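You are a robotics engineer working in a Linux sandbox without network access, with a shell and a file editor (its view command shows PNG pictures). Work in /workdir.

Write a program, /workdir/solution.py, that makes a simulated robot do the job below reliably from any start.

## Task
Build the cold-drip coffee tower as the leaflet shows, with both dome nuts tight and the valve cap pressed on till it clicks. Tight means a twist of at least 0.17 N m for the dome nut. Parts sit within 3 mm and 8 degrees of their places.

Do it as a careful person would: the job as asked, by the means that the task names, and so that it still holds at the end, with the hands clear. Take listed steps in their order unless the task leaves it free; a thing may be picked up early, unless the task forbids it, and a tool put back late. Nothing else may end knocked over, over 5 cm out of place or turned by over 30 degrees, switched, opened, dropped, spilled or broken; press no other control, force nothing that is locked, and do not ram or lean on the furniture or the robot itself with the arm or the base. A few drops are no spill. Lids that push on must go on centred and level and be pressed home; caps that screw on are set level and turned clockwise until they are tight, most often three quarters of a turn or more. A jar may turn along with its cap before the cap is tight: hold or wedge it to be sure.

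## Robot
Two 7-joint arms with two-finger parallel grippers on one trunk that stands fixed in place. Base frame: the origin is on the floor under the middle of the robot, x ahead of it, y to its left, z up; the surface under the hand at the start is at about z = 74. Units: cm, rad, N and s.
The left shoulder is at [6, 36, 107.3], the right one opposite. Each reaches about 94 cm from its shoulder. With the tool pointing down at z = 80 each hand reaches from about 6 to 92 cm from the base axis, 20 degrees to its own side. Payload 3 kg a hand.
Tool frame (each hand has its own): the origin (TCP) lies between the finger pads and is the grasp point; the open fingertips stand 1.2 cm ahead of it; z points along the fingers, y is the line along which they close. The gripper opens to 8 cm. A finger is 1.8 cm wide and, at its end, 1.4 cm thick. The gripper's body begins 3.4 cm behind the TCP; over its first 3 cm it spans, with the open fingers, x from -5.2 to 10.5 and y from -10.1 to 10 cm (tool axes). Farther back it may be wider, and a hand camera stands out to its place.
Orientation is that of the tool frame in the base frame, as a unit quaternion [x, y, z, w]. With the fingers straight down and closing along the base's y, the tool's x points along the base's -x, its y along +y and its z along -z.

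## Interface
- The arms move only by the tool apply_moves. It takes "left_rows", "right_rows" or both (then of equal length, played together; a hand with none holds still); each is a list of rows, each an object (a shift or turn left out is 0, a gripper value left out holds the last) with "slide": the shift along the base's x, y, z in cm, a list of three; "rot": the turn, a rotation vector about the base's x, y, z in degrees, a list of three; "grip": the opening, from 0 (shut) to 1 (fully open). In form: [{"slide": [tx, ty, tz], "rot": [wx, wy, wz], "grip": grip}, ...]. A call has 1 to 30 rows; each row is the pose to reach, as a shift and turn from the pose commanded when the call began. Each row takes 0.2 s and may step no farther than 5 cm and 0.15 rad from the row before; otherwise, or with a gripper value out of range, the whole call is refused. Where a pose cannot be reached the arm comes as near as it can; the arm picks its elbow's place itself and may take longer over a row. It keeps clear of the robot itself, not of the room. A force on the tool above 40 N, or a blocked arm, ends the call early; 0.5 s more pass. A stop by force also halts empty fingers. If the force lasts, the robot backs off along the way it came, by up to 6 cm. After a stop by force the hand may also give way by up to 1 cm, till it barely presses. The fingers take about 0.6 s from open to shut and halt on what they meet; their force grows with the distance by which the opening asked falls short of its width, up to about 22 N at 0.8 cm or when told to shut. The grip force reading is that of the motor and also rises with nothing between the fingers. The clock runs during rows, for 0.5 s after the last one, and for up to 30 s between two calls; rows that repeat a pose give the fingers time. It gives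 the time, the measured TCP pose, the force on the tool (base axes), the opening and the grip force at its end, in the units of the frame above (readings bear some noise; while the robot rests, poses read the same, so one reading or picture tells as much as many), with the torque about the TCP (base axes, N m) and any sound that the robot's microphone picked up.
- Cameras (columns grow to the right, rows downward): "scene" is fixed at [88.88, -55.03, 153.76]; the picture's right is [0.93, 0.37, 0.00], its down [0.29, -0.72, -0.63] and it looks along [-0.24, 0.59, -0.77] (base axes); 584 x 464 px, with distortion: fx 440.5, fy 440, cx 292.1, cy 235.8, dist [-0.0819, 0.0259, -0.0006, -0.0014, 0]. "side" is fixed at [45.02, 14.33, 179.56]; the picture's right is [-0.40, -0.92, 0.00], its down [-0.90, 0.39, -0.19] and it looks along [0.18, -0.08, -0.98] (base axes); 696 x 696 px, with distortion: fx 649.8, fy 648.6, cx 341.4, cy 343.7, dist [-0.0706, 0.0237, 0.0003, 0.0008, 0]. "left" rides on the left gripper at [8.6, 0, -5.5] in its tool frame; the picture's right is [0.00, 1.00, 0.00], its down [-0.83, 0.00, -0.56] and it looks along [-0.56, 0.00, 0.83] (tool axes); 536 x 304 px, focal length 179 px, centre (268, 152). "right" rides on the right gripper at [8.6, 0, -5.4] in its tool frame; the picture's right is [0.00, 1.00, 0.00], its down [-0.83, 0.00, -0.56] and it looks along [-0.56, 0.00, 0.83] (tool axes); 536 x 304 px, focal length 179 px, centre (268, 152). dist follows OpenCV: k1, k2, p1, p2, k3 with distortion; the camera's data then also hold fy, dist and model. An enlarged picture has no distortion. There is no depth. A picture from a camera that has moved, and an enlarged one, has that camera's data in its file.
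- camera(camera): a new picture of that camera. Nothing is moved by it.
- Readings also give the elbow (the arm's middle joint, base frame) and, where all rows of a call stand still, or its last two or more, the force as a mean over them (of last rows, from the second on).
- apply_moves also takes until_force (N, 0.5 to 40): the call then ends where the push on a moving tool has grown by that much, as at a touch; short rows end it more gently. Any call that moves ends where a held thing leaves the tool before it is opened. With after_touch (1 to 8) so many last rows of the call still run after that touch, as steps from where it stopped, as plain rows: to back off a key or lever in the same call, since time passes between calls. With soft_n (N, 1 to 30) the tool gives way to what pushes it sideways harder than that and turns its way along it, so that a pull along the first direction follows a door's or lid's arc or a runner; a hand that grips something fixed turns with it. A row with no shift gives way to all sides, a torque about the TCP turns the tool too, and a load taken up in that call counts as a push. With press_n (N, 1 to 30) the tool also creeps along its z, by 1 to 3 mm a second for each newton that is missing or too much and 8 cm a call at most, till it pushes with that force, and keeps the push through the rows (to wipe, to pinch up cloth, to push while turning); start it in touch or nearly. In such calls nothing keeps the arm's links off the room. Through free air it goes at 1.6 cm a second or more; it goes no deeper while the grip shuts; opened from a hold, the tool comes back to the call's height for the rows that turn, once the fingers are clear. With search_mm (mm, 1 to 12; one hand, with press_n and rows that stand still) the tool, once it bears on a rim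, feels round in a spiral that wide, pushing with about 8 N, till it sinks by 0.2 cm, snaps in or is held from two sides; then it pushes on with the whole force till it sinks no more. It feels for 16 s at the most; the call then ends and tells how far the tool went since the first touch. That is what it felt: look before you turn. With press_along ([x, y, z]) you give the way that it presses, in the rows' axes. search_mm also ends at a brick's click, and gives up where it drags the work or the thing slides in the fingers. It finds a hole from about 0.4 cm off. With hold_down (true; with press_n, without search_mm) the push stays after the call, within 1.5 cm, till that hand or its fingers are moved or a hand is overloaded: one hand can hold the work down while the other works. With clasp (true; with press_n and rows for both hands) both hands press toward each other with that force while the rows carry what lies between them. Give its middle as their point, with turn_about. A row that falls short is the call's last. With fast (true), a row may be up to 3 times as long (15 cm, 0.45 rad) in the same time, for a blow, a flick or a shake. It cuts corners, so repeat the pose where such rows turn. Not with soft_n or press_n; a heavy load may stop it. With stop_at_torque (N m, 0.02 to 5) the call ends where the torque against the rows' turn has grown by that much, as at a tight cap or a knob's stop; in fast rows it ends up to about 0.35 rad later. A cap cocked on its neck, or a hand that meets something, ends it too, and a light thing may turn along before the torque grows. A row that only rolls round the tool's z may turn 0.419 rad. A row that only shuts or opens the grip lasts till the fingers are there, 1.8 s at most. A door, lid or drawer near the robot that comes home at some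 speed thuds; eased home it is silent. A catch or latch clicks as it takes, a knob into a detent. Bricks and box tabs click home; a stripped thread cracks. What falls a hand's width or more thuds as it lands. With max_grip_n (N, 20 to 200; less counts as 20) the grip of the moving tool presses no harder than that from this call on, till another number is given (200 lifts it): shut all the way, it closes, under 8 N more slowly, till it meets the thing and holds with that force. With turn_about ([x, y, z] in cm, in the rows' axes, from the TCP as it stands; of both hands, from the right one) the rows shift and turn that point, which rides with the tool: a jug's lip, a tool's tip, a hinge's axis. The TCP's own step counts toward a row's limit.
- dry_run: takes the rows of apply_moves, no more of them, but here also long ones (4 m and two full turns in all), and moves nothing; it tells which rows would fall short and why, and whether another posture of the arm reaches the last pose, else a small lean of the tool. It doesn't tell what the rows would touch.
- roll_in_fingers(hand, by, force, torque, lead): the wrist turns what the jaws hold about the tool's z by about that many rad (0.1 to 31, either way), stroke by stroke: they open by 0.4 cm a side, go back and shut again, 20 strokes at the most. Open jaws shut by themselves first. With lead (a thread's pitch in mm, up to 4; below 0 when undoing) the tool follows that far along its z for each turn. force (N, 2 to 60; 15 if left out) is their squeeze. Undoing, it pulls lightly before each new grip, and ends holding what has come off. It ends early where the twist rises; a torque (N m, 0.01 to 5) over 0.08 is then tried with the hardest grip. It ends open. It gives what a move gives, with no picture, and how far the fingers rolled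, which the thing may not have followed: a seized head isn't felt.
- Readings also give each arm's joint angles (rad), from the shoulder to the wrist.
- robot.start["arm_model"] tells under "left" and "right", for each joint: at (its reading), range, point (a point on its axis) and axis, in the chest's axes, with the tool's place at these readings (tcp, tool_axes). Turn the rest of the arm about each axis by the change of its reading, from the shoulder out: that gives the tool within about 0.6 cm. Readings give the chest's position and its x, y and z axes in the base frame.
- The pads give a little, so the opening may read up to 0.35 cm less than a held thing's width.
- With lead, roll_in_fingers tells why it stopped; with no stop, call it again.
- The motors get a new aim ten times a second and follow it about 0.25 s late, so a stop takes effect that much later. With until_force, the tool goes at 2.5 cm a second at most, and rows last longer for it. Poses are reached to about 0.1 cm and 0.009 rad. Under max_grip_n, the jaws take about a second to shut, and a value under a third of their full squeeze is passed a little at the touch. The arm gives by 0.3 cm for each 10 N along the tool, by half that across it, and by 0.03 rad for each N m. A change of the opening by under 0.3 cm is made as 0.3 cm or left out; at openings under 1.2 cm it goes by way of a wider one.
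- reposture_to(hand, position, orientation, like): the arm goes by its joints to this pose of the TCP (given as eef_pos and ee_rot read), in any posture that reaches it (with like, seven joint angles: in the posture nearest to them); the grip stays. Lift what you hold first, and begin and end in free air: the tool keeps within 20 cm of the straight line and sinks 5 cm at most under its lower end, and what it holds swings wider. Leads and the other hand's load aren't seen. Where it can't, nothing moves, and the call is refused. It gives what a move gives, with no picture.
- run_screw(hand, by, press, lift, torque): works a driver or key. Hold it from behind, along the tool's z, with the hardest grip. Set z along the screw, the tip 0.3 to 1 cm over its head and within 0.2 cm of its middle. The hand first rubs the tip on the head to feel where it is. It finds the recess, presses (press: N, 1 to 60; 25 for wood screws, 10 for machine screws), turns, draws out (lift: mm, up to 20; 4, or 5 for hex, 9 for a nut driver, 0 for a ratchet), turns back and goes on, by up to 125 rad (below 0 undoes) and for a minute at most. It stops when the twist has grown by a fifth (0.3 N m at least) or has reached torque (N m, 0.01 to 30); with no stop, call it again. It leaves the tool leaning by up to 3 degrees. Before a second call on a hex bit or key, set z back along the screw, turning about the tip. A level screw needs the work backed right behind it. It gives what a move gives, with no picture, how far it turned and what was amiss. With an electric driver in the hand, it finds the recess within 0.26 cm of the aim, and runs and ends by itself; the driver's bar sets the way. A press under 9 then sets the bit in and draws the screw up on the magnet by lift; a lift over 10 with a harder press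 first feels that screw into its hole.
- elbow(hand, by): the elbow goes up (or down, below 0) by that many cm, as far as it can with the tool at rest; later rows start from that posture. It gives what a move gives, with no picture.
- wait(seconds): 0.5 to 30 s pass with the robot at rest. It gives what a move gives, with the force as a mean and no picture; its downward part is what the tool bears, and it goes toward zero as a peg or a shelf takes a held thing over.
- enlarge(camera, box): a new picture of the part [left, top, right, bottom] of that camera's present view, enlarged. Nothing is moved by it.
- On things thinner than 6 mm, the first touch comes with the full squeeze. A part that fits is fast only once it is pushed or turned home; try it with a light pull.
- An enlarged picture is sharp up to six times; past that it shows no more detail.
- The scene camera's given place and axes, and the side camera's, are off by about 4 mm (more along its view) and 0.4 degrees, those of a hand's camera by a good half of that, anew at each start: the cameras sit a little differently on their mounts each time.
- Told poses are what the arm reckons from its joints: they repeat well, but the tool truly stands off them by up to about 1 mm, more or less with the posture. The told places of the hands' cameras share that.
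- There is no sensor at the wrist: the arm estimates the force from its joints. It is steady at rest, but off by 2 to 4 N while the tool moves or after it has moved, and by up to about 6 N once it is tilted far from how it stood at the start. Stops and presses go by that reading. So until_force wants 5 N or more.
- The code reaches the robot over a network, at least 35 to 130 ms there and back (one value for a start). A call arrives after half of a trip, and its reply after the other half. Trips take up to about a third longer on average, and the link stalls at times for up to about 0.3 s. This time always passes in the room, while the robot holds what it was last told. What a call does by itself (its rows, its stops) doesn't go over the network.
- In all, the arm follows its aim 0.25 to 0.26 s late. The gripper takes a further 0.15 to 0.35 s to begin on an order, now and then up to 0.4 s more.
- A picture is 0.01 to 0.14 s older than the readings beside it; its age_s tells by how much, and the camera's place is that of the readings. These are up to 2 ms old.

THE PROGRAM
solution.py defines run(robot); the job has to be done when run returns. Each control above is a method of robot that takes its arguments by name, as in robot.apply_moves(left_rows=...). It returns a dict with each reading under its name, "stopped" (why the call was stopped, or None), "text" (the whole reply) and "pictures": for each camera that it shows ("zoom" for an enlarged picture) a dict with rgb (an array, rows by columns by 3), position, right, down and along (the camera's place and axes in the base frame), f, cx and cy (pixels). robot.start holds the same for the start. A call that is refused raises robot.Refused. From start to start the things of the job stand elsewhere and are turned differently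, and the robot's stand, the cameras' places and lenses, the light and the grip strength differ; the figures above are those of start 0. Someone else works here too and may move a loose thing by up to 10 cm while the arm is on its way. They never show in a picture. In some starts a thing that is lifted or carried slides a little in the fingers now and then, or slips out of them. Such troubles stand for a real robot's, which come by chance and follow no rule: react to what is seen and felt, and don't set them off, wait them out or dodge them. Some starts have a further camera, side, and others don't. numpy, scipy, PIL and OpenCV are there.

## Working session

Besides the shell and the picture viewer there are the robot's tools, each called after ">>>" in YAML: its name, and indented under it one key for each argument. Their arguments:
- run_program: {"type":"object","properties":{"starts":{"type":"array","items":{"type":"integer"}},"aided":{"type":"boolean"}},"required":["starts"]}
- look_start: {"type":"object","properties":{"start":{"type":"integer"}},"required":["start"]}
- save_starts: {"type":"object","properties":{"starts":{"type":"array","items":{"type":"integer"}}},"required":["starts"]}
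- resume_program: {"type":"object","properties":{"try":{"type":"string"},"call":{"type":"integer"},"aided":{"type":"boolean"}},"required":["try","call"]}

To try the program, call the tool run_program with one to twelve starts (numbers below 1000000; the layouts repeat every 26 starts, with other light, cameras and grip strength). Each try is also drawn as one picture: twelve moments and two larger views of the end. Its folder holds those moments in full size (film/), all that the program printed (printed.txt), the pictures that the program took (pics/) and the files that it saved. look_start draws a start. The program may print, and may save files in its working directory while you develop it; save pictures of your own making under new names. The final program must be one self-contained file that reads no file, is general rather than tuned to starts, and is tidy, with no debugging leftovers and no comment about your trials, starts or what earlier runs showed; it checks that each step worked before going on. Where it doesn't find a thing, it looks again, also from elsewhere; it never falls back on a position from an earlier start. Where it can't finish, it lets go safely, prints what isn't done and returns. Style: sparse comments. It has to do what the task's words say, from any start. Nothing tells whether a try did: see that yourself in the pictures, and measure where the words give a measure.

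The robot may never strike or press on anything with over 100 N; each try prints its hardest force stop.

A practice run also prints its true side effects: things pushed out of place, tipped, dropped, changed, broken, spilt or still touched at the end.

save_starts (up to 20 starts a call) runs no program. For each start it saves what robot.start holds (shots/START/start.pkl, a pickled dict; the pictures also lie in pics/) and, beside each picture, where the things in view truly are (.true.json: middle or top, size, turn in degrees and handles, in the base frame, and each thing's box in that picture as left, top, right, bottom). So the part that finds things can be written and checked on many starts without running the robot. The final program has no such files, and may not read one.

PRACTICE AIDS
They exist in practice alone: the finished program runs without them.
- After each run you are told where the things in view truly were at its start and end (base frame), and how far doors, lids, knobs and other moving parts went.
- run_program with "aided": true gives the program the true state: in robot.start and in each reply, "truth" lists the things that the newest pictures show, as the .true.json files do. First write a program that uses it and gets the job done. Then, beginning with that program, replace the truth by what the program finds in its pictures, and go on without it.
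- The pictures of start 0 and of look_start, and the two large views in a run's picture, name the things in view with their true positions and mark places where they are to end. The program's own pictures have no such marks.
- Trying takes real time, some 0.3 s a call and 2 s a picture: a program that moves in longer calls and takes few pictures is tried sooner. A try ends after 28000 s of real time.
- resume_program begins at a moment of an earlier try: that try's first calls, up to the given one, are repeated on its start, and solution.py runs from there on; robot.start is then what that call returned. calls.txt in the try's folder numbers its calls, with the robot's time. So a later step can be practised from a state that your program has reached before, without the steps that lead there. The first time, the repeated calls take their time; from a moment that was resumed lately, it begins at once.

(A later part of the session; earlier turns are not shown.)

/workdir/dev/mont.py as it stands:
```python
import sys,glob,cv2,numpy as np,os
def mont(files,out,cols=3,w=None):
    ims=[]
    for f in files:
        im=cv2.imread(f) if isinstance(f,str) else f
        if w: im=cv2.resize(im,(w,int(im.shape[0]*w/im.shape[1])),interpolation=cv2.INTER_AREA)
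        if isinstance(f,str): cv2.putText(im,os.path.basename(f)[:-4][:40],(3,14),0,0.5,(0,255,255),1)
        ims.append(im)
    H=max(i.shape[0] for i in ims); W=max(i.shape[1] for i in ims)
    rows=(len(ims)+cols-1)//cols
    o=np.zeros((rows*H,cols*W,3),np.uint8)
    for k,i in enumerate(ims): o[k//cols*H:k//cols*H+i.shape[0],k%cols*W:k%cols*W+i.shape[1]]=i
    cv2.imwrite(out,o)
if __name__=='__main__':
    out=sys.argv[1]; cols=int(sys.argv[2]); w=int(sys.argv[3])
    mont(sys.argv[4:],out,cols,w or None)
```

```bash
cd /workdir; cat dev/p9_build.py
```

```text
# ---------------------------------------------------------------- building

HOVER = 2.2
TIGHT = 0.19
AWKWARD = 8
ATTEMPTS = 6
RETRY_SHIFTS = np.array([(0, 0, 0), (0, 0, 0), (0.17, 0, 0), (-0.17, 0, 0), (0, 0.17, 0), (0, -0.17, 0)])


class Builder(World):
    def __init__(self, robot):
        super().__init__(robot)
        self.tried, self.doubts = [], []

    def place_of(self, step):
        kind, side, z = STEPS[step]
        return Body(kind, self.tower[0].T @ pose((side * POST_X, 0, z)))

    def parents(self, step):
        return [self.tower[k] for k in PARENTS[step]]

    def mouth(self, step, body):
        """Where a member of the tower takes the part of that step."""
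        place = self.place_of(step)
        x = POST_X * round(carry(inverse(body.T), place.T[:3, 3])[0] / POST_X) * (body.width > POST_X)
        return np.r_[carry(body.T, (x, 0, 3.0 if place.kind == 'needle' else body.height))[:2], place.T[2, 3]]

    def seat_of(self, step, end):
        """The planned end pose, brought onto the parts that take it as they now stand."""
        kind, parents = STEPS[step][0], self.parents(step)
        mouths = [self.mouth(step, body) for body in parents[:2 if kind == 'shelf' else 1]]
        line = mouths[0] - mouths[1] if kind == 'shelf' else parents[0].T[:3, 0]
        turn = 0 if kind in ROUND else (np.degrees(np.arctan2(line[1], line[0])) - yaw_of(end) + 45) % 90 - 45
        return pose(np.mean(mouths, 0), spin(Z, turn) @ end[:3, :3])

    def goal(self, step, scene, tower):
        place, grip = self.place_of(step), GRIPS[STEPS[step][0]]
        site = self.rig.arms, place.at(shifted(place.T, grip.drop * Z)), scene, grip.depth + HOVER - grip.drop, retreat(place)
        if place.kind != 'nut':
            return Site(*site)
        posts = [body for body in tower if body.kind == 'upper post']
        return NutSite(sorted(posts, key=lambda post: post is not tower[PARENTS[step][0]]), *site)

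    def at_seat(self, part):
        return on_seat(part, self.place_of(len(self.tower) - 1))

    def plan(self, step, tower, loose):
        """The part that is best taken for a step, its ways to its place, and that place."""
        parts, options = [part for part in loose if part.kind == STEPS[step][0]], []
        for part in [part for part in parts if on_seat(part, self.place_of(step))] or parts:
            rest = [body for body in loose if body is not part]
            scene = Scene(tower + rest + self.fixtures, clutter=self.clutter)
            goal = self.goal(step, scene, tower)
            if part.kind == 'nut' and on_seat(part, goal.part):
                part.T = pose(part.T[:3, 3], goal.part.T[:3, :3])
                return part, transfers(goal, goal), goal
            blocked = any(covers(body, part) or goal.part.distance(body.skin()).min() < 0 for body in rest)
            options.append((part, [] if blocked else transfers(Site(self.rig.arms, part, scene), goal), goal))
        if not options:
            raise Trouble(f'no {STEPS[step][0]} is found')
        return min(options, key=lambda option: (price(option[1]), -option[0].centre[2]))

    def prospects(self):
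        """The loose parts with their places, and the cost of bringing them there when their turn comes."""
        tower, loose, found = list(self.tower), list(self.loose), []
        for step in range(len(tower) - 1, len(STEPS)):
            if any(part.kind == STEPS[step][0] for part in loose):
                part, ways, goal = self.plan(step, tower, loose)
                loose.remove(part)
                found.append((part, goal, price(ways)))
            tower.append(self.place_of(step))
        return found

    def spots(self, part, leaning):
        """Poses in which the part could be put down for a while, the handiest first, each with the pose
        that it settles in: a low part that is let go leaning rights itself."""
        scene, spots = Scene(self.bodies(part), clutter=self.clutter), []
        grid = np.array([(x, y, TABLE + 1.0) for x in range(44, 81, 2) for y in range(-44, 45, 2)])
        inside = [cv2.pointPolygonTest(self.area, point[:2], True) + 1.5 for point in grid]
        room = np.min([body.distance(grid) for body in scene.bodies] + [scene.room(grid) + 1, inside], 0) - part.radius
        for k in np.argsort(np.hypot(grid[:, 0] - 56, grid[:, 1] / 2) / 4 - np.minimum(room, 6)):
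            if room[k] > 0.5 and len(spots) < 10 and all(np.linalg.norm(grid[k] - spot) > 11 for spot in spots):
                spots.append(grid[k])
        for holder in self.fixtures:
            for x in (4.6, -4.6) if part.kind in VESSELS and holder.kind == 'holder' else ():
                if all(body.distance(carry(holder.T, (x, 0, 6))) > 3.3 for body in self.bodies(part, holder)):
                    yield (holder.T @ pose((x, 0, 0.9)),) * 2
        low = leaning and part.kind in ROUND and part.height < 5
        for pitch in (0, 22, 42) if low else LYING.get(part.kind, (0,)) if part.height > 8 else (0,):
            yaws = range(0, 360, 45) if pitch else (0,) if part.kind in ROUND else (0, 45, 90, 135)
            for spot, yaw in product(spots[:4] if low and pitch else spots, yaws):
                yield tuple(shifted(resting(part.kind, (0, lean, 0), yaw).T, spot * (1, 1, 0))
                            for lean in (pitch, 0 if low else pitch))

    def stage(self, part, goal, now):
        """Puts a part down where it is easier to bring to its goal from, if there is such a place."""
        if self.at_seat(part) or any(covers(body, part) for body in self.loose if body is not part):
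            return False
        arms, scene = self.rig.arms, Scene(self.bodies(part), clutter=self.clutter)
        source, best, stuck = Site(arms, part, scene), (np.inf, None), now > 1.5 * AWKWARD
        for T, settled in self.spots(part, stuck):
            ways = transfers(source, Site(arms, part.at(T), scene), (6, 9, 9, 0)[:3 + stuck])
            if price(ways) < min(best[0], now - 1):
                onward = transfers(Site(arms, part.at(settled), goal.scene), goal, (6, 0))
                best = min(best, (max(price(ways), price(onward)), ways), key=lambda pair: pair[0])
            if best[0] < (9 if stuck else 5.5):
                break
        if best[0] >= now - 1:
            return False
        way = self.choose(best[1])
        self.pick(part, way)
        self.put_down(way.hand, way.end)
        self.tried = []
        if part.worth == np.inf:
            self.survey()
        return True

    def make_room(self, part, place):
        """Moves aside the nearest thing that may be in the way of a part or of its place."""
        def distance(entry):
            return min(body.distance(entry[0].skin()).min() for body in (part, place))

        near = [entry for entry in self.prospects() if entry[0] is not part and distance(entry) < 8]
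        return any(self.stage(body, goal, np.inf) for body, goal, _ in sorted(near, key=distance))

    def choose(self, ways):
        """The best way, counting against it those like it that have just failed."""
        way = min(ways, key=lambda way: way.cost + sum(1 + 2 * (way.number == old.number)
                                                       for old in self.tried if old.hand == way.hand))
        self.tried.append(way)
        return way

    def grasp(self, part, way):
        rig, hand, grip = self.rig, way.hand, GRIPS[part.kind]
        balls, part.worth = hand_balls(grip.width + grip.gap), np.inf

        def short_by(distance):
            T = part.T @ way.hold
            lowest = np.min(carry(T, balls[:, :3])[:, 2] - balls[:, 3])
            return backed(shifted(T, max(TABLE + 0.05 - lowest, 0) * Z), distance)

        self.travel(hand, short_by(BACK_OFF), grip.width + grip.gap)
        for _ in range(3):
            seen = part.at(part.T)
            if refit(seen, rig.watch(hand, part.skin()), self.bodies(part), 0.7) < 0.45:
                raise Trouble(f'the {part.kind} is no longer where it was')
            moved, part.T = np.abs(seen.skin() - part.skin()).max(), seen.T
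            rig.settle(hand, short_by(BACK_OFF if moved > 0.5 else BACK_OFF - 1))
            if moved <= 0.5:
                break
        if rig.feel(hand, short_by(0.3), 10, 0.5):
            raise Trouble(f'the hand met something on its way to the {part.kind}')
        rig.settle(hand, short_by(0))
        hold = inverse(part.T) @ rig.tool(hand)
        if not -0.65 < rig.jaws(hand, 0) - grip.width < 0.2:
            raise Trouble(f'the {part.kind} is not in the fingers')
        self.loose.remove(part)
        self.held[hand] = part, hold

    def pick(self, part, way):
        self.grasp(part, way)
        if self.at_seat(part):
            rise = GRIPS[part.kind].depth + HOVER
        else:
            rise, part.origin = LIFT, part.T
        self.rig.move(way.hand, shifted(self.rig.tool(way.hand), rise * Z), step=1.5)
        self.look_at_held(way.hand)

    def look_at_held(self, hand):
        self.track_held(hand, self.rig.watch(hand, self.in_hands()[0].skin()))

    def release(self, hand):
        rig, (part, hold) = self.rig, self.held.pop(hand)
        part.T, part.worth = rig.tool(hand) @ inverse(hold), 0
        self.loose.append(part)
        self.withdraw(hand, GRIPS[part.kind].width + GRIPS[part.kind].gap, retreat(part))

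    def withdraw(self, hand, opening, by=BACK_OFF):
        if self.rig.gripping(hand):
            self.rig.jaws(hand, opening)
        self.rig.move(hand, backed(self.rig.tool(hand), by), step=1.5)

    def put_down(self, hand, end):
        rig, part = self.rig, self.held[hand][0]
        self.travel(hand, shifted(end, LIFT * Z) @ self.held[hand][1])
        with suppress(Trouble):
            self.look_at_held(hand)
        deepest = part.at(end).skin()[:, 2].min() - TABLE + 1.2
        for shift in RETRY_SHIFTS[1:]:
            rig.settle(hand, shifted(end, shift + (LIFT - 1) * Z) @ self.held[hand][1])
            if not rig.feel(hand, shifted(end, shift - deepest * Z) @ self.held[hand][1], 6):
                raise Trouble(f'nothing bears the {part.kind}')
            if self.in_hands()[0].T[2, 3] - end[2, 3] < 0.8:
                break
        self.release(hand)
        worth = refit(part, rig.watch(hand, part.skin()), self.bodies(part))
        part.worth = worth if worth > 0.7 and is_borne(part, self.bodies(part)) else np.inf
        self.park(hand)

    def aim(self, hand, step, end):
        """Looks at the held part together with what takes it, and gives its end pose."""
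        part, parents = self.in_hands()[0], self.parents(step)
        points = np.vstack([body.skin() for body in parents])
        views = self.rig.watch(hand, np.vstack([part.skin(), points[np.linalg.norm(points - end[:3, 3], axis=1) < 11]]))
        self.track_held(hand, views)
        if part.kind != 'shelf':
            self.track(parents, views)
        return self.seat_of(step, end)

    def insert(self, hand, step, end):
        """Brings the held part into its seat."""
        rig, part, grip = self.rig, self.held[hand][0], GRIPS[STEPS[step][0]]

        def over(height, shift=0):
            return shifted(end, height * Z + shift) @ self.held[hand][1]

        def seated():
            return abs(self.in_hands()[0].T[2, 3] - end[2, 3] - grip.drop - grip.stand / 2) < 0.35 + grip.stand / 2

        end = self.seat_of(step, end)
        self.travel(hand, over(grip.depth + HOVER))
        self.track_base(hand)
        end = self.aim(hand, step, end)
        for shift in RETRY_SHIFTS:
            rig.move(hand, over(grip.depth + 1.0), step=1.2)
            end = self.aim(hand, step, end)
            rig.settle(hand, over(grip.depth + 0.45, shift))
            if part.kind == 'lid':
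                if rig.feel(hand, over(grip.depth - 1.0, shift), 7):
                    continue
                self.look_at_held(hand)
                if angle(part.T[:3, 2], Z) > 4:
                    continue
                end = pose(self.mouth(step, self.parents(step)[1]), end[:3, :3])
                rig.settle(hand, over(grip.depth - 1.2))
            met = rig.feel(hand, over(grip.drop or -0.8, shift), 8)
            if met and not seated() and part.width < 1.5:
                rig.feel_round(hand)
            if seated() and (met or grip.drop):
                return end
        rig.move(hand, over(grip.depth + HOVER), step=1.2)
        raise Trouble(f'the {part.kind} does not go into its seat')

    def steady(self, hand, post, hold):
        """Takes hold of a post from the side and brings it upright and square."""
        rig, step = self.rig, self.tower.index(post) - 1
        self.travel(hand, backed(post.T @ hold, BACK_OFF), 3.6)
        self.track_base(hand)
        self.track([post], rig.watch(hand, post.skin()))
        place = self.place_of(step).T
        square = place @ pose(R=spin(Z, 90 * round((yaw_of(post.T) - yaw_of(place)) / 90)))
        T = pose((post.T @ hold)[:3, 3], (square @ hold)[:3, :3])
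        rig.settle(hand, backed(T, BACK_OFF - 1))
        if rig.feel(hand, T, 10, 0.5) or not 1.7 < rig.jaws(hand, 0) < 2.3:
            raise Trouble('the post is not in the fingers')
        rig.settle(hand, shifted(square @ hold, (rig.tool(hand) - square @ hold)[2, 3] * Z))
        post.T = square

    def free_turn(self, hand, seated, axis, way):
        """How many degrees the hand can turn round the nut, anticlockwise (1) or clockwise (-1)."""
        path = np.array([turned(seated, spin(Z, way * turn), axis) for turn in range(5, 171, 5)])
        scene = self.scene(hand)
        scene.balls[:, 3] -= 0.4
        ease, gap = self.rig.arms[hand].sweep(self.rig.joints(hand), path, scene, hand_balls(3.7))
        return 5 * int(np.cumprod((ease > 0) & (gap > 0.1)).sum())

    def tighten(self, hand, end):
        """Turns the nut down in strokes, till one after the other is stopped at once by its twist."""
        rig, start, (nut, hold) = self.rig, self.rig.tool(hand), self.held[hand]
        axis, lowest = (start @ inverse(hold))[:3, 3], min((end @ hold)[2, 3] - start[2, 3], 0)
        forth = self.free_turn(hand, shifted(start, lowest * Z), axis, -1)
        back = min(self.free_turn(hand, shifted(start, lowest * Z), axis, 1), 170 - forth)
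        if back + forth < 45:
            raise Trouble('there is no room to turn the nut')
        nut.T, nut.worth, at, total, firm = end, 0, 0.0, 0.0, 0
        self.loose.append(self.held.pop(hand)[0])

        def sweep(to, opening=None, step=7.0, **options):
            turns = np.linspace(at, to, int(abs(to - at) / step) + 2)[1:]
            sunk = np.maximum(-0.05 - (total + (opening is None) * (at - turns)) / 3600, lowest)
            path = np.array([shifted(turned(start, spin(Z, turn), axis), z * Z) for turn, z in zip(turns, sunk)])
            stopped = rig.play({hand: path}, opening, **options)
            return stopped, to + np.degrees(difference(path[-1], rig.tool(hand))[1][2])

        while total < 8.5 * 360 and (firm < 3 or total < 5 * 360):
            stopped, reached = sweep(8 - forth, stop_at_torque=TIGHT)
            firm = firm + 1 if stopped and at - reached < 40 else 0
            total, at = total + max(at - reached, 30), reached
            rig.jaws(hand, 3.7)
            at = sweep(back, 3.7)[1]
            if not 2.25 < rig.jaws(hand, 0) < 2.7:
                raise Trouble('the nut is not in the fingers')
        sweep(back - 37, step=3.0)
        self.withdraw(hand, 3.7, retreat(nut))

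    def clicked(self, part):
        return part.kind == 'cap' and 'snap' in self.rig.sounds and self.at_seat(part)

    def press_cap(self, hand, end):
        for force in (14, 20, 26):
            if not self.clicked(self.in_hands()[0]):
                self.rig.feel(hand, shifted(end, -1.0 * Z) @ self.held[hand][1], force, 0.2)
        if not self.clicked(self.in_hands()[0]):
            raise Trouble('the cap did not click')

    def inspect(self, hand, part, end):
        """Looks at a part in its seat, from elsewhere if need be. Tells whether it is seen, and whether it sits right."""
        turns = [2 * X, 2 * Y] + ([] if part.kind in ROUND else [2 * Z])
        motions, views = motions_at(end[:3, 3], turns, [0.08 * X, 0.08 * Y, 0.25 * Z]), []
        for vantage in [None] + vantages(self.rig.arms[hand], part.centre, 20, self.scene(hand), 2):
            if vantage is not None:
                self.travel(hand, vantage)
            points, part.T = part.at(end).skin(), end
            views += [self.rig.look(hand, points)] if views else self.rig.watch(hand, points)
            seen = best_fit(part, leanings(part), views, self.bodies(part), motions, 0.4) > part.fair_share
            off, lean = part.T[:3, 3] - end[:3, 3], angle(part.T[:3, 2], Z) / (2 if part.kind == 'needle' else 1)
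            if seen and abs(off[2]) < 0.3 and np.hypot(*off[:2]) < 0.5 and lean < 5:
                return True, True
        return seen, False

    def verify(self, hand, part, end):
        """Takes a part that was felt to go home as built in, unless it is seen to sit badly or to lie elsewhere."""
        seen, sits = self.inspect(hand, part, end)
        if seen and not sits and len(self.tried) < 2 and part.kind not in ('filter', 'nut', 'cap'):
            raise Trouble(f'the {part.kind} does not sit in its place')
        if not seen:
            part.T, part.worth = end, np.inf
            self.park(hand)
            self.survey()
            if part in self.loose and not self.at_seat(part):
                raise Trouble(f'the {part.kind} is not in its place')
        if not sits:
            self.doubts.append(len(self.tower))
        part.T = pose(np.r_[part.T[:2, 3], end[2, 3]], part.T[:3, :3]) if sits else end
        (self.loose if part in self.loose else self.missing).remove(part)
        self.tower.append(part)

    def screw_on(self, step, part, way, goal):
        hand, helper, own = way.hand, other(way.hand), self.parents(step)[0]
        post, hold = goal.steady[hand, way.number]
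        if self.at_seat(part):
            self.steady(helper, post, hold)
            self.grasp(part, way)
            end = self.seat_of(step, way.end)
        else:
            self.pick(part, way)
            self.travel(hand, self.rig.arms[hand].home)
            self.steady(helper, post, hold)
            end = self.insert(hand, step, way.end)
        self.tighten(hand, end)
        if post is not own:
            for _, hold, _ in side_holds(self.rig.arms[hand], own, self.scene(hand))[:1]:
                self.steady(hand, own, hold)
                self.withdraw(hand, 3.6)
        self.withdraw(helper, 3.6)
        self.park(helper)
        return end

    def set_on(self, step, part, way):
        rig, hand = self.rig, way.hand
        if self.clicked(part):
            return self.seat_of(step, way.end)
        if part.kind == 'shelf':
            self.travel(hand, shifted(way.end, (GRIPS['shelf'].depth + HOVER) * Z) @ way.hold)
            self.track_base(hand)
            self.track(self.parents(step), rig.watch(hand, np.vstack([post.skin() for post in self.parents(step)])))
        self.pick(part, way)
        end = self.insert(hand, step, way.end)
        if part.kind == 'cap':
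            self.press_cap(hand, end)
        self.release(hand)
        return end

    def do_step(self, step):
        part, ways, goal = self.plan(step, self.tower, self.loose)
        for _ in range(3):
            if price(ways) <= AWKWARD:
                break
            if not self.stage(part, goal, price(ways)) and (ways or not self.make_room(part, goal.part)):
                break
            part, ways, goal = self.plan(step, self.tower, self.loose)
        if not ways:
            part.worth = np.inf
            raise Trouble(f'no way is found to bring the {part.kind} to its place')
        way = self.choose(ways)
        end = self.screw_on(step, part, way, goal) if part.kind == 'nut' else self.set_on(step, part, way)
        self.verify(way.hand, part, end)
        self.tried = []
        self.park(way.hand)

    def let_go(self):
        """Puts back what is held and takes both hands out of the way."""
        rig = self.rig
        for hand, (part, hold) in list(self.held.items()):
            part.T = rig.tool(hand) @ inverse(hold)
            if rig.width(hand) < 0.5 * GRIPS[part.kind].width:
                self.missing.append(self.held.pop(hand)[0])
            elif self.clicked(part):
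                self.release(hand)
        for hand in sorted(HANDS, key=lambda hand: hand in self.held):
            if hand in self.held:
                self.put_down(hand, self.held[hand][0].origin)
            elif not self.parked(hand):
                self.withdraw(hand, rig.width(hand) + 1.2)
            self.park(hand)

    def carry_on(self, failures):
        if self.tower:
            self.let_go()
        self.survey(max(failures - 1, 0))
        pending = [entry for entry in self.prospects() if entry[2] > AWKWARD]
        while len(self.tower) <= len(STEPS):
            pending = [entry for entry in pending if entry[0] in self.loose and not self.stage(*entry)]
            self.do_step(len(self.tower) - 1)

    def build(self):
        failures = Counter()
        while len(self.tower) <= len(STEPS) and failures[len(self.tower)] < ATTEMPTS:
            try:
                self.carry_on(failures[len(self.tower)])
            except Exception as trouble:
                print('Trouble:', trouble)
                failures[len(self.tower)] += 1
        for _ in range(3):
            with suppress(Exception):
                self.let_go()
        for number, (kind, _, _) in enumerate(STEPS, 1):
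            if number >= len(self.tower):
                print(f'Not done: step {number}, the {kind}.')
            elif number in self.doubts:
                print(f'Step {number}: the {kind} was felt to go home, but not seen to sit right.')


def on_seat(part, place):
    return np.linalg.norm(part.centre - place.centre) < 1.5


def covers(upper, lower):
    """Whether a thing lies on another."""
    if upper.kind == lower.kind == 'shelf':
        return upper.distance(lower.skin() + 1.2 * Z).min() < -0.3
    return upper.centre[2] > lower.centre[2] + 0.6 and lower.distance(upper.skin() - 0.6 * Z).min() < -0.3


def run(robot):
    Builder(robot).build()
```

```bash
cd /workdir; cat dev/dbg.py | head -150; cat dev/hooks.py; cat dev/seg.sh dev/tl.sh; ls runs | tail -12
```

```text
import glob,pickle,json,sys,os,time
sys.path.insert(0,'/workdir/dev')
from mont import mont
def load_data(s):
    f=[g for g in glob.glob(f'/workdir/runs/*_start{s}/data.pkl') if int(os.path.basename(os.path.dirname(g))[:3]) in (8,16,17)][0]
    return pickle.load(open(f,'rb'))
NAMES={'tower base':'base','coffee flask':'flask','flask funnel':'funnel','tower shelf':'shelf','brew glass':'glass','filter disc':'filter','drip sieve':'sieve','dome nut':'nut','water tank':'tank','valve needle':'needle','tank lid':'lid'}
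def truth(s):
    o={}
    for f in sorted(glob.glob(f'/workdir/shots/{s}/pics/*.true.json')):
        d=json.load(open(f))['things']
        for t in d: o[(t['name'],tuple(t['centre']))]=t
    return list(o.values())
def true_body(t):
    b=Body(NAMES.get(t['name'],t['name'])); b.T=pose(np.array(t['centre'])-Z*b.height/2,spin(Z,t['yaw'])); b.tilt=t['tilt']; return b
def loadpic(f):
    c=json.load(open(f[:-4]+'.json')); c['rgb']=cv2.imread(f)[...,::-1].copy(); return c
def rgb_of(view):
    g,r,b=np.moveaxis(view.image/LEVELS,2,0); return np.clip(np.exp(np.dstack([g+b/2,g,g+r/2]))-16,0,255).astype(np.uint8)
def overlay(view,bodies,others=(),k=2,img=None,step=0.25,crop=None):
    im=rgb_of(view) if img is None else img
    im=cv2.resize((255*(im/255.)**.75).astype(np.uint8),None,fx=k,fy=k,interpolation=cv2.INTER_CUBIC)
    al=[]
    for b in bodies:
        P,uv,n,tone,o=view.edges(b,[x for x in list(others)+list(bodies) if x is not b],step); al.append(uv)
        for p,oo in zip((uv+.5)*k-.5,o): cv2.circle(im,(int(p[0]*16),int(p[1]*16)),14,(0,255,0) if oo else (255,255,0),-1,cv2.LINE_AA,4)
    if crop is not None and len(np.vstack(al)):
        a=np.vstack(al); lo=np.maximum((a.min(0)-crop)*k,0).astype(int); hi=((a.max(0)+crop)*k).astype(int); im=im[lo[1]:hi[1],lo[0]:hi[0]]
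    return np.ascontiguousarray(im)
def fitsize(im,w,h):
    s=min(w/im.shape[1],h/im.shape[0]); return cv2.resize(im,None,fx=s,fy=s,interpolation=cv2.INTER_AREA if s<1 else cv2.INTER_CUBIC)
def cal_of(s,D=None,verbose=False,use=range(6)):
    D=D or load_data(s); M={}
    tb=[true_body(t) for t in D['start']['truth'] if t['name']=='tower base'][0]
    for h in HANDS:
        vs=[View(p) for p in D['log'] if p['hand']==h and p['tag'] in ['cal%d'%k for k in use]]
        vs+=survey_views(D,{h:np.eye(4) for h in HANDS})[HANDS.index(h)::2]
        b=tb.at(shifted(tb.T,[.3,-.2,0])); M[h],q=calibrate(b,vs,[])
        if verbose:
            res=[]
            for v in vs:
                v.T=v.told@M[h]; c=b.at(b.T.copy()); fit(c,[v],[],motions_at(c.centre,[Z],[X*.3,Y*.3]),.1); res.append(np.linalg.norm(c.centre-b.centre))
            print(s,h[0],'err',b.centre-tb.centre,round(yaw_of(b.T)-yaw_of(tb.T),1),'q %.2f'%q,M[h][:3,3],np.degrees(rotvec(M[h][:3,:3])),np.array(res))
    return M
def survey_views(D,M):
    out=[]
    for k in range(3):
        for h in HANDS:
            wide=[p for p in D['log'] if p['hand']==h and p['tag']=='wide%d'%k][0]
            tiles=[p for p in D['log'] if p['hand']==h and p['tag']=='survey%d'%k]
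            out.append(View(mosaic(wide,tiles),M[h]))
    return out
def views_of(s):
    MM=pickle.load(open('/workdir/dev/mounts.pkl','rb')); D=load_data(s); return survey_views(D,MM[s]),D
def truth_now(s,D):
    o={}
    for t in truth(s): o[(t['name'],tuple(np.round(np.array(t['centre'])/3)))]=t
    for t in D['start']['truth']:
        if not any(np.linalg.norm(np.array(t['centre'])-u['centre'])<1.5 and u['name']==t['name'] for u in o.values()): o[(t['name'],len(o))]=t
    return list(o.values())
def ortho(V,z=74.5,res=.25,box=(30,104,-70,62)):
    xs=np.arange(box[1],box[0],-res); ys=np.arange(box[3],box[2],-res); g=np.dstack([*np.meshgrid(xs,ys,indexing='ij'),np.full((len(xs),len(ys)),z)])
    best=np.full(g.shape[:2],1e9); out=np.zeros(g.shape,np.uint8)
    for v in V:
        uv=v.project(g); d=np.where(v.shows(uv),np.linalg.norm(g-v.eye,axis=2),1e9); m=d<best; best[m]=d[m]; out[m]=sample(rgb_of(v),uv)[m]
    return out
def world_of(s):
    K=[Body(k,T) for k,T in pickle.load(open('/workdir/dev/found%d.pkl'%s,'rb'))]
    r=[b for b in K if b.kind=='full rack'][0]; K.remove(r); K.append(Body('rack',r.T))
    K+=[Body(k,r.T@pose((x,0,z))) for k,x,z in RACKED]
    return K
def describe(t,part):
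    P=part.T@t.hold; Q=t.end@t.hold
    return '%s c%.1f lean %d/%d'%(t.hand[0],t.cost,angle(P[:3,2],-Z),angle(Q[:3,2],-Z))
def load_log(run): return pickle.load(open('/workdir/runs/%s/log.pkl'%run,'rb'))
def view_of(run,f,k=0):
    no,mount,screens,hand=f['views'][k]
    v=View(loadpic(zoom_file(run,no)),mount,[hand_body(*a) for a in screens]); v.no=no; v.hand=hand
    if k: v.slack=motions_at(v.eye,shifts=[.15*X,.15*Y,.03*Z])
    return v
def views_in(run,f): return [view_of(f.get('run',run),f,k) for k in range(len(f['views']))]
def others_in(f): return [Body(a,T) for a,T in f['others']]
def show_fits(run,F,k=1,cols=4,crop=None,which='after',raw=False,size=None,only=None):
    ims=[]
    for f in F:
      for v in views_in(run,f)[only or slice(None)]:
        im=overlay(v,[Body(f['kind'],f[which])],others_in(f),k=k,crop=crop,step=(100 if raw else .25) )
        if size: im=fitsize(im,*size)
        cv2.putText(im,'%d %s %s %d'%(f['no'],f['by'][:9],f['kind'],100*f['share']),(3,14),0,.45,(255,255,255),1,cv2.LINE_AA); ims.append(im)
    mont(ims,'/workdir/v/a.png',cols)
def best_fits(L):
    o={}
    for f in L['fits']:
        key=(f['no'],f['kind'],f['by'],tuple(np.round(f['after'][:2,3]/4)) if f['by']=='track' else 0)
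        if key not in o or f['by']=='refit' or (f['by']=='track_held' and f['share']>o[key]['share']+.08): o[key]=f
    return list(o.values())
@cache
def zoom_files(run):
    nos=[int(l.split()[0]) for l in open('/workdir/runs/%s/calls.txt'%run) if 'enlarge' in l]
    fs=sorted(glob.glob('/workdir/runs/%s/pics/*_zoom.png'%run),key=lambda f:int(os.path.basename(f).split('_')[0]))
    return dict(zip(nos[::-1],fs[::-1]))
def zoom_file(run,no): return zoom_files(run)[no]
def true_of(truth,body):
    T=[t for t in truth or [] if NAMES.get(t['name'],t['name'])==body.kind]
    t=min(T,key=lambda t:np.linalg.norm(body.centre-t['centre'])) if T else None
    return t if t and np.linalg.norm(body.centre-t['centre'])<6 else None
def run_survey(run):
    """raw panoramas and calibration zooms by hand"""
    files=sorted(glob.glob('/workdir/runs/%s/pics/*.png'%run),key=lambda f:int(os.path.basename(f).split('_')[0]))
    files=[f for f in files if not os.path.basename(f).startswith('000')][2:]
    wide={h:[] for h in HANDS}
    for k in range(8):
        P=[loadpic(f) for f in files[5*k:5*k+5]]; wide[HANDS[k%2]].append(View(mosaic(P[0],P[1:])))
    return wide,dict(left=[View(loadpic(f)) for f in files[40:47]],right=[View(loadpic(f)) for f in files[47:54]])
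def builder_of(run,step,n=0):
    S=[s for s in load_log(run)['states'] if len(s['tower'])-1==step][n]
    B=Builder.__new__(Builder); B.rig=Rig.__new__(Rig); B.rig.arms={h:Arm(S['start'],h) for h in HANDS}
    B.tower,B.loose,B.fixtures=([Body(k,T) for k,T in S[x]] for x in ('tower','loose','fixtures')); B.clutter=S['clutter']; B.held={}; B.missing=S['missing']
    return B
def ideal(s,step):
    D=load_data(s); K=world_of(s)
    B=Builder.__new__(Builder); B.rig=Rig.__new__(Rig); B.rig.arms={h:Arm(D['start'],h) for h in HANDS}; B.clutter=np.load('/workdir/v/clutter%d.npy'%s); B.held={}
    B.tower=[K[0]]; B.tower+=[B.place_of(k) for k in range(step)]; B.fixtures=[b for b in K[1:] if b.kind not in GRIPS]; B.loose=[b for b in K if b.kind in GRIPS]
    for k in range(step): B.loose.remove([b for b in B.loose if b.kind==STEPS[k][0]][0])
    return B
def why(B,part,h,n=6):
    H=holds_of(part.kind)[0].reshape(-1,4,4); T=part.T@H; a=B.rig.arms[h]; g=GRIPS[part.kind]; balls=hand_balls(g.width+g.gap)
    q=a.posture(T); e=a.ease(T,q); ok=np.flatnonzero((e>0)&(Scene([]).clearance(carry(T,balls[:,:3]),balls[:,3])>.2)); print(h,'reachable',len(ok))
    O=B.bodies(part); G=np.array([np.minimum(Scene([o]).clearance(carry(T[ok],balls[:,:3]),balls[:,3]+0)+9*0,Scene([o]).clearance(*a.balls(q[ok]))) for o in O])
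    for k in np.argsort(-G.min(0))[:n]: print('  lean %d pitch %d gap %.1f %s ease %.2f'%(angle(T[ok[k],:3,2],-Z),angle(H[ok[k],:3,2],-Z),G[:,k].min(),O[G[:,k].argmin()].kind,e[ok[k]]),T[ok[k],:3,0])
def panoramas(run,first,mounts,screens=None):
    """the eight panoramas taken after that call: left ones, then right ones"""
    files=sorted(glob.glob('/workdir/runs/%s/pics/*.png'%run),key=lambda f:int(os.path.basename(f).split('_')[0]))
    cams=[int(l.split()[0]) for l in open('/workdir/runs/%s/calls.txt'%run) if 'camera' in l and int(l.split()[0])>first][:8]
    out={h:[] for h in HANDS}
    for k,c in enumerate(cams):
        i=files.index(zoom_file(run,c+1)); P=[loadpic(f) for f in files[i-1:i+4]]; h=HANDS[k%2]
        sc=[hand_body(*a) for a in screens[4*(k%2)+k//2]] if screens else ()
        out[h].append(View(mosaic(P[0],P[1:]),mounts[h],sc))
    return out['left']+out['right']
def drop_groups(runs=None):
    for run in runs or sorted(os.path.basename(r) for r in glob.glob('/workdir/runs/023_*')):
        M=load_log(run)['states'][0]['mounts']
        for n,g in enumerate(pickle.load(open('/workdir/runs/%s/drops.pkl'%run,'rb'))):
            yield run,n,g,(lambda run=run,g=g,M=M:panoramas(run,g['first'],M,g['screens']))


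# ======================= development hooks
import pickle as _pk, time as _tm, sys as _sys, traceback as _tb
np.set_printoptions(precision=2, suppress=True, linewidth=200)
_L = dict(calls=0, rig=None, fits=[], truth={}, t0=_tm.time(), quiet=0, states=[])
_NAMES={'tower base':'base','coffee flask':'flask','flask funnel':'funnel','tower shelf':'shelf','brew glass':'glass','filter disc':'filter','drip sieve':'sieve','dome nut':'nut','water tank':'tank','valve needle':'needle','tank lid':'lid','valve cap':'cap'}
class _Stop(BaseException): pass
def _log(*a):
    r = _L['rig']; print('[%d %.0fs]' % (_L['calls'], r.now.get('clock', 0) if r else 0), *a)
def _wrap(owner, name):
    def deco(f):
        old = globals()[name] if owner is None else getattr(owner, name)
        new = lambda *a, **k: f(old, *a, **k)
        globals().__setitem__(name, new) if owner is None else setattr(owner, name, new)
    return deco
def _err(body, view=None):
    T = [t for t in (getattr(view, 'truth', None) or []) if _NAMES.get(t['name'], t['name']) == body.kind]
    if not T: return ''
    t = min(T, key=lambda t: np.linalg.norm(body.centre - t['centre']))
    if np.linalg.norm(body.centre - t['centre']) > 6: return ''
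    return 'ERR %s tilt %.1f/%d' % (body.centre - t['centre'], angle(body.T[:3, 2], Z), t['tilt']) + ('' if body.kind in ROUND else ' yaw %.1f' % ((yaw_of(body.T) - t['yaw'] + 45) % 90 - 45))
@_wrap(Rig, 'call')
def _(old, self, name, **k):
    _L['rig'] = self; _L['calls'] += 1
    r = old(self, name, **k)
    if 'pictures' in r and r['pictures']:
        for p in r['pictures'].values(): p['no'] = _L['calls']; p['truth'] = r.get('truth')
    extra = [l[:160] for l in r.get('text', '').split('\n') if not l.startswith(('left_', 'right_', 'chest', 'clock', 'left joints', 'right joints', 'stops so far'))]
    if name in ('apply_moves', 'reposture_to') and extra and not (len(extra) == 1 and 'asked' in extra[0]): _log('  ', name, extra)
    return r
@_wrap(Rig, 'view')
def _(old, self, hand, picture):
    v = old(self, hand, picture); v.no, v.truth, v.mount, v.hand = picture.get('no'), picture.get('truth'), self.mounts[hand], hand
    return v
@_wrap(None, 'hand_body')
def _(old, *a):
    b = old(*a); b.args = a; return b
@_wrap(None, 'fit')
def _(old, body, views, others, motions, reach=.25):
    bodies = [body]; before = [body.T.copy()]; s = old(body, views, others, motions, reach)
    if 0 < len(views) <= 2 and not _L['quiet'] and all(v.no for v in views):
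        v = views[0]; _L['last'] = s
        _L['fits'].append(dict(no=v.no, views=[(v.no, v.mount, [b.args for b in v.screens], v.hand) for v in views], kind=bodies[0].kind, before=before[0], after=bodies[0].T.copy(), share=s, others=[(b.kind, b.T) for b in others], motions=motions, reach=reach, by=_sys._getframe(2).f_code.co_name, truth=v.truth))
        by = _L['fits'][-1]['by']
        if by == 'track_base': _said(by, body, before[0], views, s)
    return s
def _said(by, b, T, views, s):
    _log('    %s %s v%d share %.2f moved %s turn %s' % (by, b.kind, len(views), s, b.centre - b.at(T).centre, np.degrees(difference(T, b.T)[1])), _err(b, views[0]))
@_wrap(None, 'best_fit')
def _(old, body, guesses, views, others, motions, reach):
    T, n = body.T.copy(), len(_L['fits']); s = old(body, guesses, views, others, motions, reach); by = _sys._getframe(2).f_code.co_name
    F = _L['fits'][n:]; _L['shares'] = [int(100 * f['share']) for f in F]
    _L['fits'][n:] = [dict(f, by=by) for f in F if np.allclose(f['after'], body.T)][:1]
    if by != 'track_held': _said(by, body, T, views, s)
    else: _L.setdefault('held', []).append((_L['shares'][:1], int(100 * s), len(guesses)))
    return s
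@_wrap(None, 'refit')
def _(old, body, views, others, rough=1.):
    c = body.centre; m = old(body, views, others, rough)
    if len(views) <= 2: _log('    refit %s v%d merit %.2f share %.2f moved %s' % (body.kind, len(views), m, _L.get('last', 0), body.centre - c), _err(body, views[0]))
    elif _sys._getframe(2).f_code.co_name == 'recheck': _log('    recheck %s merit %.2f moved %s' % (body.kind, m, body.centre - c))
    return m
@_wrap(None, 'search')
def _(old, kind, *a, **k):
    _L['quiet'] += 1; F = old(kind, *a, **k); _L['quiet'] -= 1
    _log('    search', kind, 'fallen' * (len(a) > 3), [(round(float(b.worth), 2), b.centre.round(1).tolist(), int(angle(b.T[:3, 2], Z))) for b in F[:2]]); return F
@_wrap(None, 'calibrate')
def _(old, base, views, others):
    m, q = old(base, views, others); _log('calibrated n', len(views), 'q %.2f' % q, m[:3, 3], np.degrees(rotvec(m[:3, :3])), base.centre); return m, q
@_wrap(World, 'track_held')
def _(old, self, hand, views):
    part, h0 = self.held[hand]; _L['held'] = []
    try: old(self, hand, views)
    finally:
        h = self.held[hand][1]; R = self.rig.tool(hand)[:3, :3]; a, b = inverse(h0), inverse(h); p = inverse(h0) @ pose(h0[:3, 3])
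        _log('    held %s shares %s slid(tool) %s swung %s w %.2f' % (part.kind, _L['held'], carry(b, h0[:3, 3]), np.degrees(difference(a, b)[1]), self.rig.width(hand)), 'v%d' % len(views), _err(part, views[0]))
@_wrap(Rig, 'feel')
def _(old, self, hand, T, force, step=.3):
    s = old(self, hand, T, force, step); _log('    feel %g met %s left %s F %s' % (force, s, self.tool(hand)[:3, 3] - T[:3, 3], self.now[hand + '_wrist_force'])); return s
@_wrap(Builder, 'seat_of')
def _(old, self, step, end):
    T = old(self, step, end)
    if _INJECT and _sys._getframe(2).f_code.co_name == 'aim':
        _L[step] = _L.get(step, 0) + 1
        if _L[step] == 2: T = shifted(T, spin(Z, 77 * step) @ X * _INJECT)
    return T
@_wrap(Rig, 'feel_round')
def _(old, self, hand):
    T = self.tool(hand); old(self, hand); _log('    round moved', difference(T, self.tool(hand))[0], 'F', self.now[hand + '_wrist_force'])
@_wrap(Builder, 'pick')
def _(old, self, part, way):
    _log('  pick', part.kind, part.centre, 'tilt %d' % angle(part.T[:3, 2], Z), way.hand, 'cost %.1f lean %d/%d hold %s' % (way.cost, angle((part.T @ way.hold)[:3, 2], -Z), angle((way.end @ way.hold)[:3, 2], -Z), way.hold[:3, 3]), 'to', way.end[:3, 3]); return old(self, part, way)
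@_wrap(Builder, 'prospects')
def _(old, self):
    r = old(self); _log('awkward', [(p.kind, round(float(c), 1)) for p, g, c in r if c > 6]); return r
def _dump(self):
    body = lambda b: (b.kind, b.T)
    _L['states'].append(dict(call=_L['calls'], tower=list(map(body, self.tower)), loose=list(map(body, self.loose)), fixtures=list(map(body, self.fixtures)), missing=[b.kind for b in self.missing], area=self.area.tolist(), mounts=dict(self.rig.mounts), clutter=self.clutter, start={k: _L['start'][k] for k in ('arm_model', 'chest position', 'chest axes')}))
@_wrap(Builder, 'do_step')
def _(old, self, step):
    _log('STEP', step, STEPS[step][0], 'real %.0f' % (_tm.time() - _L['t0'])); _dump(self)
    if step >= _STOP_AT: raise _Stop('stop')
    return old(self, step)
@_wrap(Builder, 'free_turn')
def _(old, *a):
    r = old(*a); _log('    free turn', a[-1], r); return r
@_wrap(Rig, 'play')
def _(old, self, paths, opening=None, **o):
    T0 = self.tool(next(iter(paths))); r = old(self, paths, opening, **o)
    if _sys._getframe(2).f_code.co_name == 'sweep' and opening is None:
        h = next(iter(paths)); n = self.now
        _log('    stroke', r, '%d of %d' % (np.degrees(np.linalg.norm(difference(T0, self.tool(h))[1])), np.degrees(np.linalg.norm(difference(T0, paths[h][-1])[1]))), 'z %.2f w %.2f' % (n[h + '_eef_pos'][2], self.width(h)), 'F', n[h + '_wrist_force'], 'Tz', n[h + '_torque'][2], 'helper F', n[other(h) + '_wrist_force'], 'Tz', n[other(h) + '_torque'][2])
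    return r
@_wrap(Trouble, '__init__')
def _(old, self, *a):
    old(self, *a); _log('TROUBLE', a, '>'.join(f.name for f in _tb.extract_stack()[-14:] if f.name not in ('_', '<lambda>')))
@_wrap(Builder, 'carry_on')
def _(old, self, n):
    _L['troubles'] = _L.get('troubles', -1) + 1
    if _L['troubles'] > _MAX_TROUBLES: raise _Stop('too many troubles')
    try: return old(self, n)
    except Trouble: raise
    except Exception: _log('BUG', _tb.format_exc()[-900:]); raise
@_wrap(Builder, '__init__')
def _(old, self, robot):
    if _STATE:
        import base64, zlib
        S = _pk.loads(zlib.decompress(base64.b64decode(_STATE))); _L['calls'] = S['call']
        for k, v in S['start'].items(): robot.start.setdefault(k, v)
        robot.start.update(robot.wait(seconds=.5)); _L['calls'] += 1
    _L['start'] = robot.start; old(self, robot); _L['b'] = self
    if _STATE:
        self.tower, self.loose, self.fixtures = ([Body(k, np.array(T)) for k, T in S[n]] for n in ('tower', 'loose', 'fixtures'))
        self.missing, self.rig.mounts, self.area = [Body(k) for k in S['missing']], {h: np.array(m) for h, m in S['mounts'].items()}, np.float32(S['area'])
        self.clutter = np.frombuffer(S['clutter'][0], np.uint8).reshape(S['clutter'][1]).astype(np.float32) / 20
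        real = self.survey; self.survey = lambda *a, **k: setattr(self, 'survey', real)
@_wrap(None, 'run')
def _(old, robot):
    try: old(robot)
    except BaseException: print(_tb.format_exc()[-1500:])
    finally:
        _pk.dump(dict(fits=_L['fits'], states=_L['states']), open('log.pkl', 'wb'))
        print(' ' * 3000)
        _log('END tower', len(_L['b'].tower) - 1, 'real %.0f' % (_tm.time() - _L['t0']))
# seg.sh RUN FROM TO [width]
awk -v a=$2 -v b=$3 '{ if (match($0,/^\[[0-9]+/)) n=substr($0,2,RLENGTH-1)+0; if (n>=a && n<=b) print }' runs/$1/printed.txt | grep -v -E 'recheck|search rest|^Trouble|^ *$|track_base' | sed -E 's/ [0-9]+s\]/]/; s/ +/ /g; s/\[ /[/g; s/, /,/g' | cut -c1-${4:-170}
# timeline of troubles: tl.sh RUN [width]
grep -E 'DROP|TROUBLE|BUG|Error' runs/$1/printed.txt | grep -v 'injected slip' | sed -E "s/',\) .*//; s/ [0-9]+s\]/]/; s/TROUBLE \('/ ! /; s/DROP ([a-z ]+) \[.*\] \[(.*)\]/DROP \1/; s/is found to bring the//; s/ to its place//" | cut -c1-${2:-70} | tr '\n' ' '; echo
023_start2
023_start4
023_start5
023_start7
024_start53
024_start55
024_start58
024_start60
024_start63
024_start66
024_start68
024_start71
```

```bash
cd /workdir; cat dev/x_slip.py dev/mk.py dev/ed.py; ls dev | tr '\n' ' '; df -h . | tail -1
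```

```text
_SLIPS = {}
@_wrap(World, 'travel')
def _(old, self, hand, goal, opening=None):
    step = len(self.tower) - 1; rig = self.rig
    if 'dice' not in _SLIPS and hand in self.held:
        _SLIPS['dice'] = np.random.default_rng(int(self.tower[0].T[0, 3] * 1e5))
        p = np.array([1, 1, 3, 3, 1.5, 2, 2, 1, 3, 3, 1.5, 1, 1, 2, 3, 1, 1.]); _SLIPS['at'] = set(_SLIPS['dice'].choice(17, 6, False, p / p.sum()).tolist()); _log('SLIPS', sorted(_SLIPS['at']))
    if hand in self.held and step in _SLIPS['at'] and _sys._getframe(2).f_code.co_name != 'put_down':
        _SLIPS['at'].remove(step); part = self.held[hand][0]
        balls = np.vstack([hand_balls(rig.width(hand)), np.insert(part.at(inverse(self.held[hand][1])).skin(), 3, 0, 1)])
        route = rig.arms[hand].route(rig.joints(hand), rig.tool(hand), goal, self.scene(hand), balls)
        path = densely(rig.tool(hand), route, 4.5, eased=True)[:int(_SLIPS['dice'].integers(5, 9))]
        rows = [{'slide': s.tolist(), 'rot': np.degrees(t).tolist(), **({'grip': min((GRIPS[part.kind].width + 1) / 8, 1)} if k >= len(path) - 3 else {})} for k, (s, t) in enumerate(zip(*difference(rig.tool(hand), path)))]
        rig.call('apply_moves', **{hand + '_rows': rows}); _log('DROP', part.kind, part.origin[:3, 3], self.in_hands()[0].centre)
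        rig.move(hand, backed(rig.tool(hand), 2)); rig.jaws(hand, 0)
        raise Trouble('injected slip')
    return old(self, hand, goal, opening)
"""mk.py [final] | [stop=N] [try=NNN_startS step=K]"""
import sys,glob,pickle,base64,zlib,numpy as np
a=dict((x.split('=')+[''])[:2] for x in sys.argv[1:])
src=''.join(open(f).read() for f in sorted(glob.glob('/workdir/dev/p[0-9]_*.py')))
if 'final' not in a:
    st=''
    if 'try' in a:
        S=[s for s in pickle.load(open('/workdir/runs/%s/log.pkl'%a['try'],'rb'))['states'] if len(s['tower'])-1==int(a['step'])][int(a.get('n',0))]
        S=dict(S)
        for n in ('tower','loose','fixtures'): S[n]=[(k,T.tolist()) for k,T in S[n]]
        S['mounts']={h:m.tolist() for h,m in S['mounts'].items()}; c=np.uint8(np.minimum(S['clutter'],12)*20); S['clutter']=(c.tobytes(),c.shape)
        st=base64.b64encode(zlib.compress(pickle.dumps(S))).decode(); print('resume call',S['call'])
    src+='\n_INJECT=%s'%a.get('inject',0)+'\n_STOP_AT=%s\n_STATE=%r\n_MAX_TROUBLES=%s\n'%(a.get('stop',99),st,a.get('troubles',3))+open('/workdir/dev/hooks.py').read()
    if 'x' in a: src+=open('/workdir/dev/x_%s.py'%a['x']).read()
open('/workdir/solution.py','w').write(src); compile(src,'solution.py','exec')
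import re
def sub(f,a,b):
    f='/workdir/dev/'+[g for g in __import__('os').listdir('/workdir/dev') if g.startswith(f)][0]
    s=open(f).read(); assert s.count(a)>=1,(f,a); open(f,'w').write(s.replace(a,b))
def span(f,a,b,new):
    f='/workdir/dev/'+[g for g in __import__('os').listdir('/workdir/dev') if g.startswith(f)][0]
    s=open(f).read(); i=s.index(a); j=s.index(b,i) if b else len(s); open(f,'w').write(s[:i]+new+s[j:])
all.sh all4.sh base0.py dbg.py e1.py e10.py e11.py e2.py e3.py e4.py e5.py e6.py e7.py e8.py e9.py ed.py found0.pkl found1.pkl found10.pkl found11.pkl found12.pkl found13.pkl found14.pkl found15.pkl found16.pkl found17.pkl found18.pkl found19.pkl found2.pkl found3.pkl found4.pkl found5.pkl found6.pkl found7.pkl found8.pkl found9.pkl grid.py hooks.py lg.sh lib.py mk.py mock.py mont.py mounts.pkl p1_geom.py p2_parts.py p3_view.py p4_find.py p5_arm.py p6_plan.py p7_rig.py p8_world.py p9_build.py rk.sh seg.sh t1.py t10.py t11.py t12.py t13.py t14.py t15.py t2.py t3.py t4.py t5.py t6.py t7.py t8.py t9.py tl.sh tmp.py two.sh x_drop.py x_slip.py /dev/vda        252G  6.0G   76G   8% /
```

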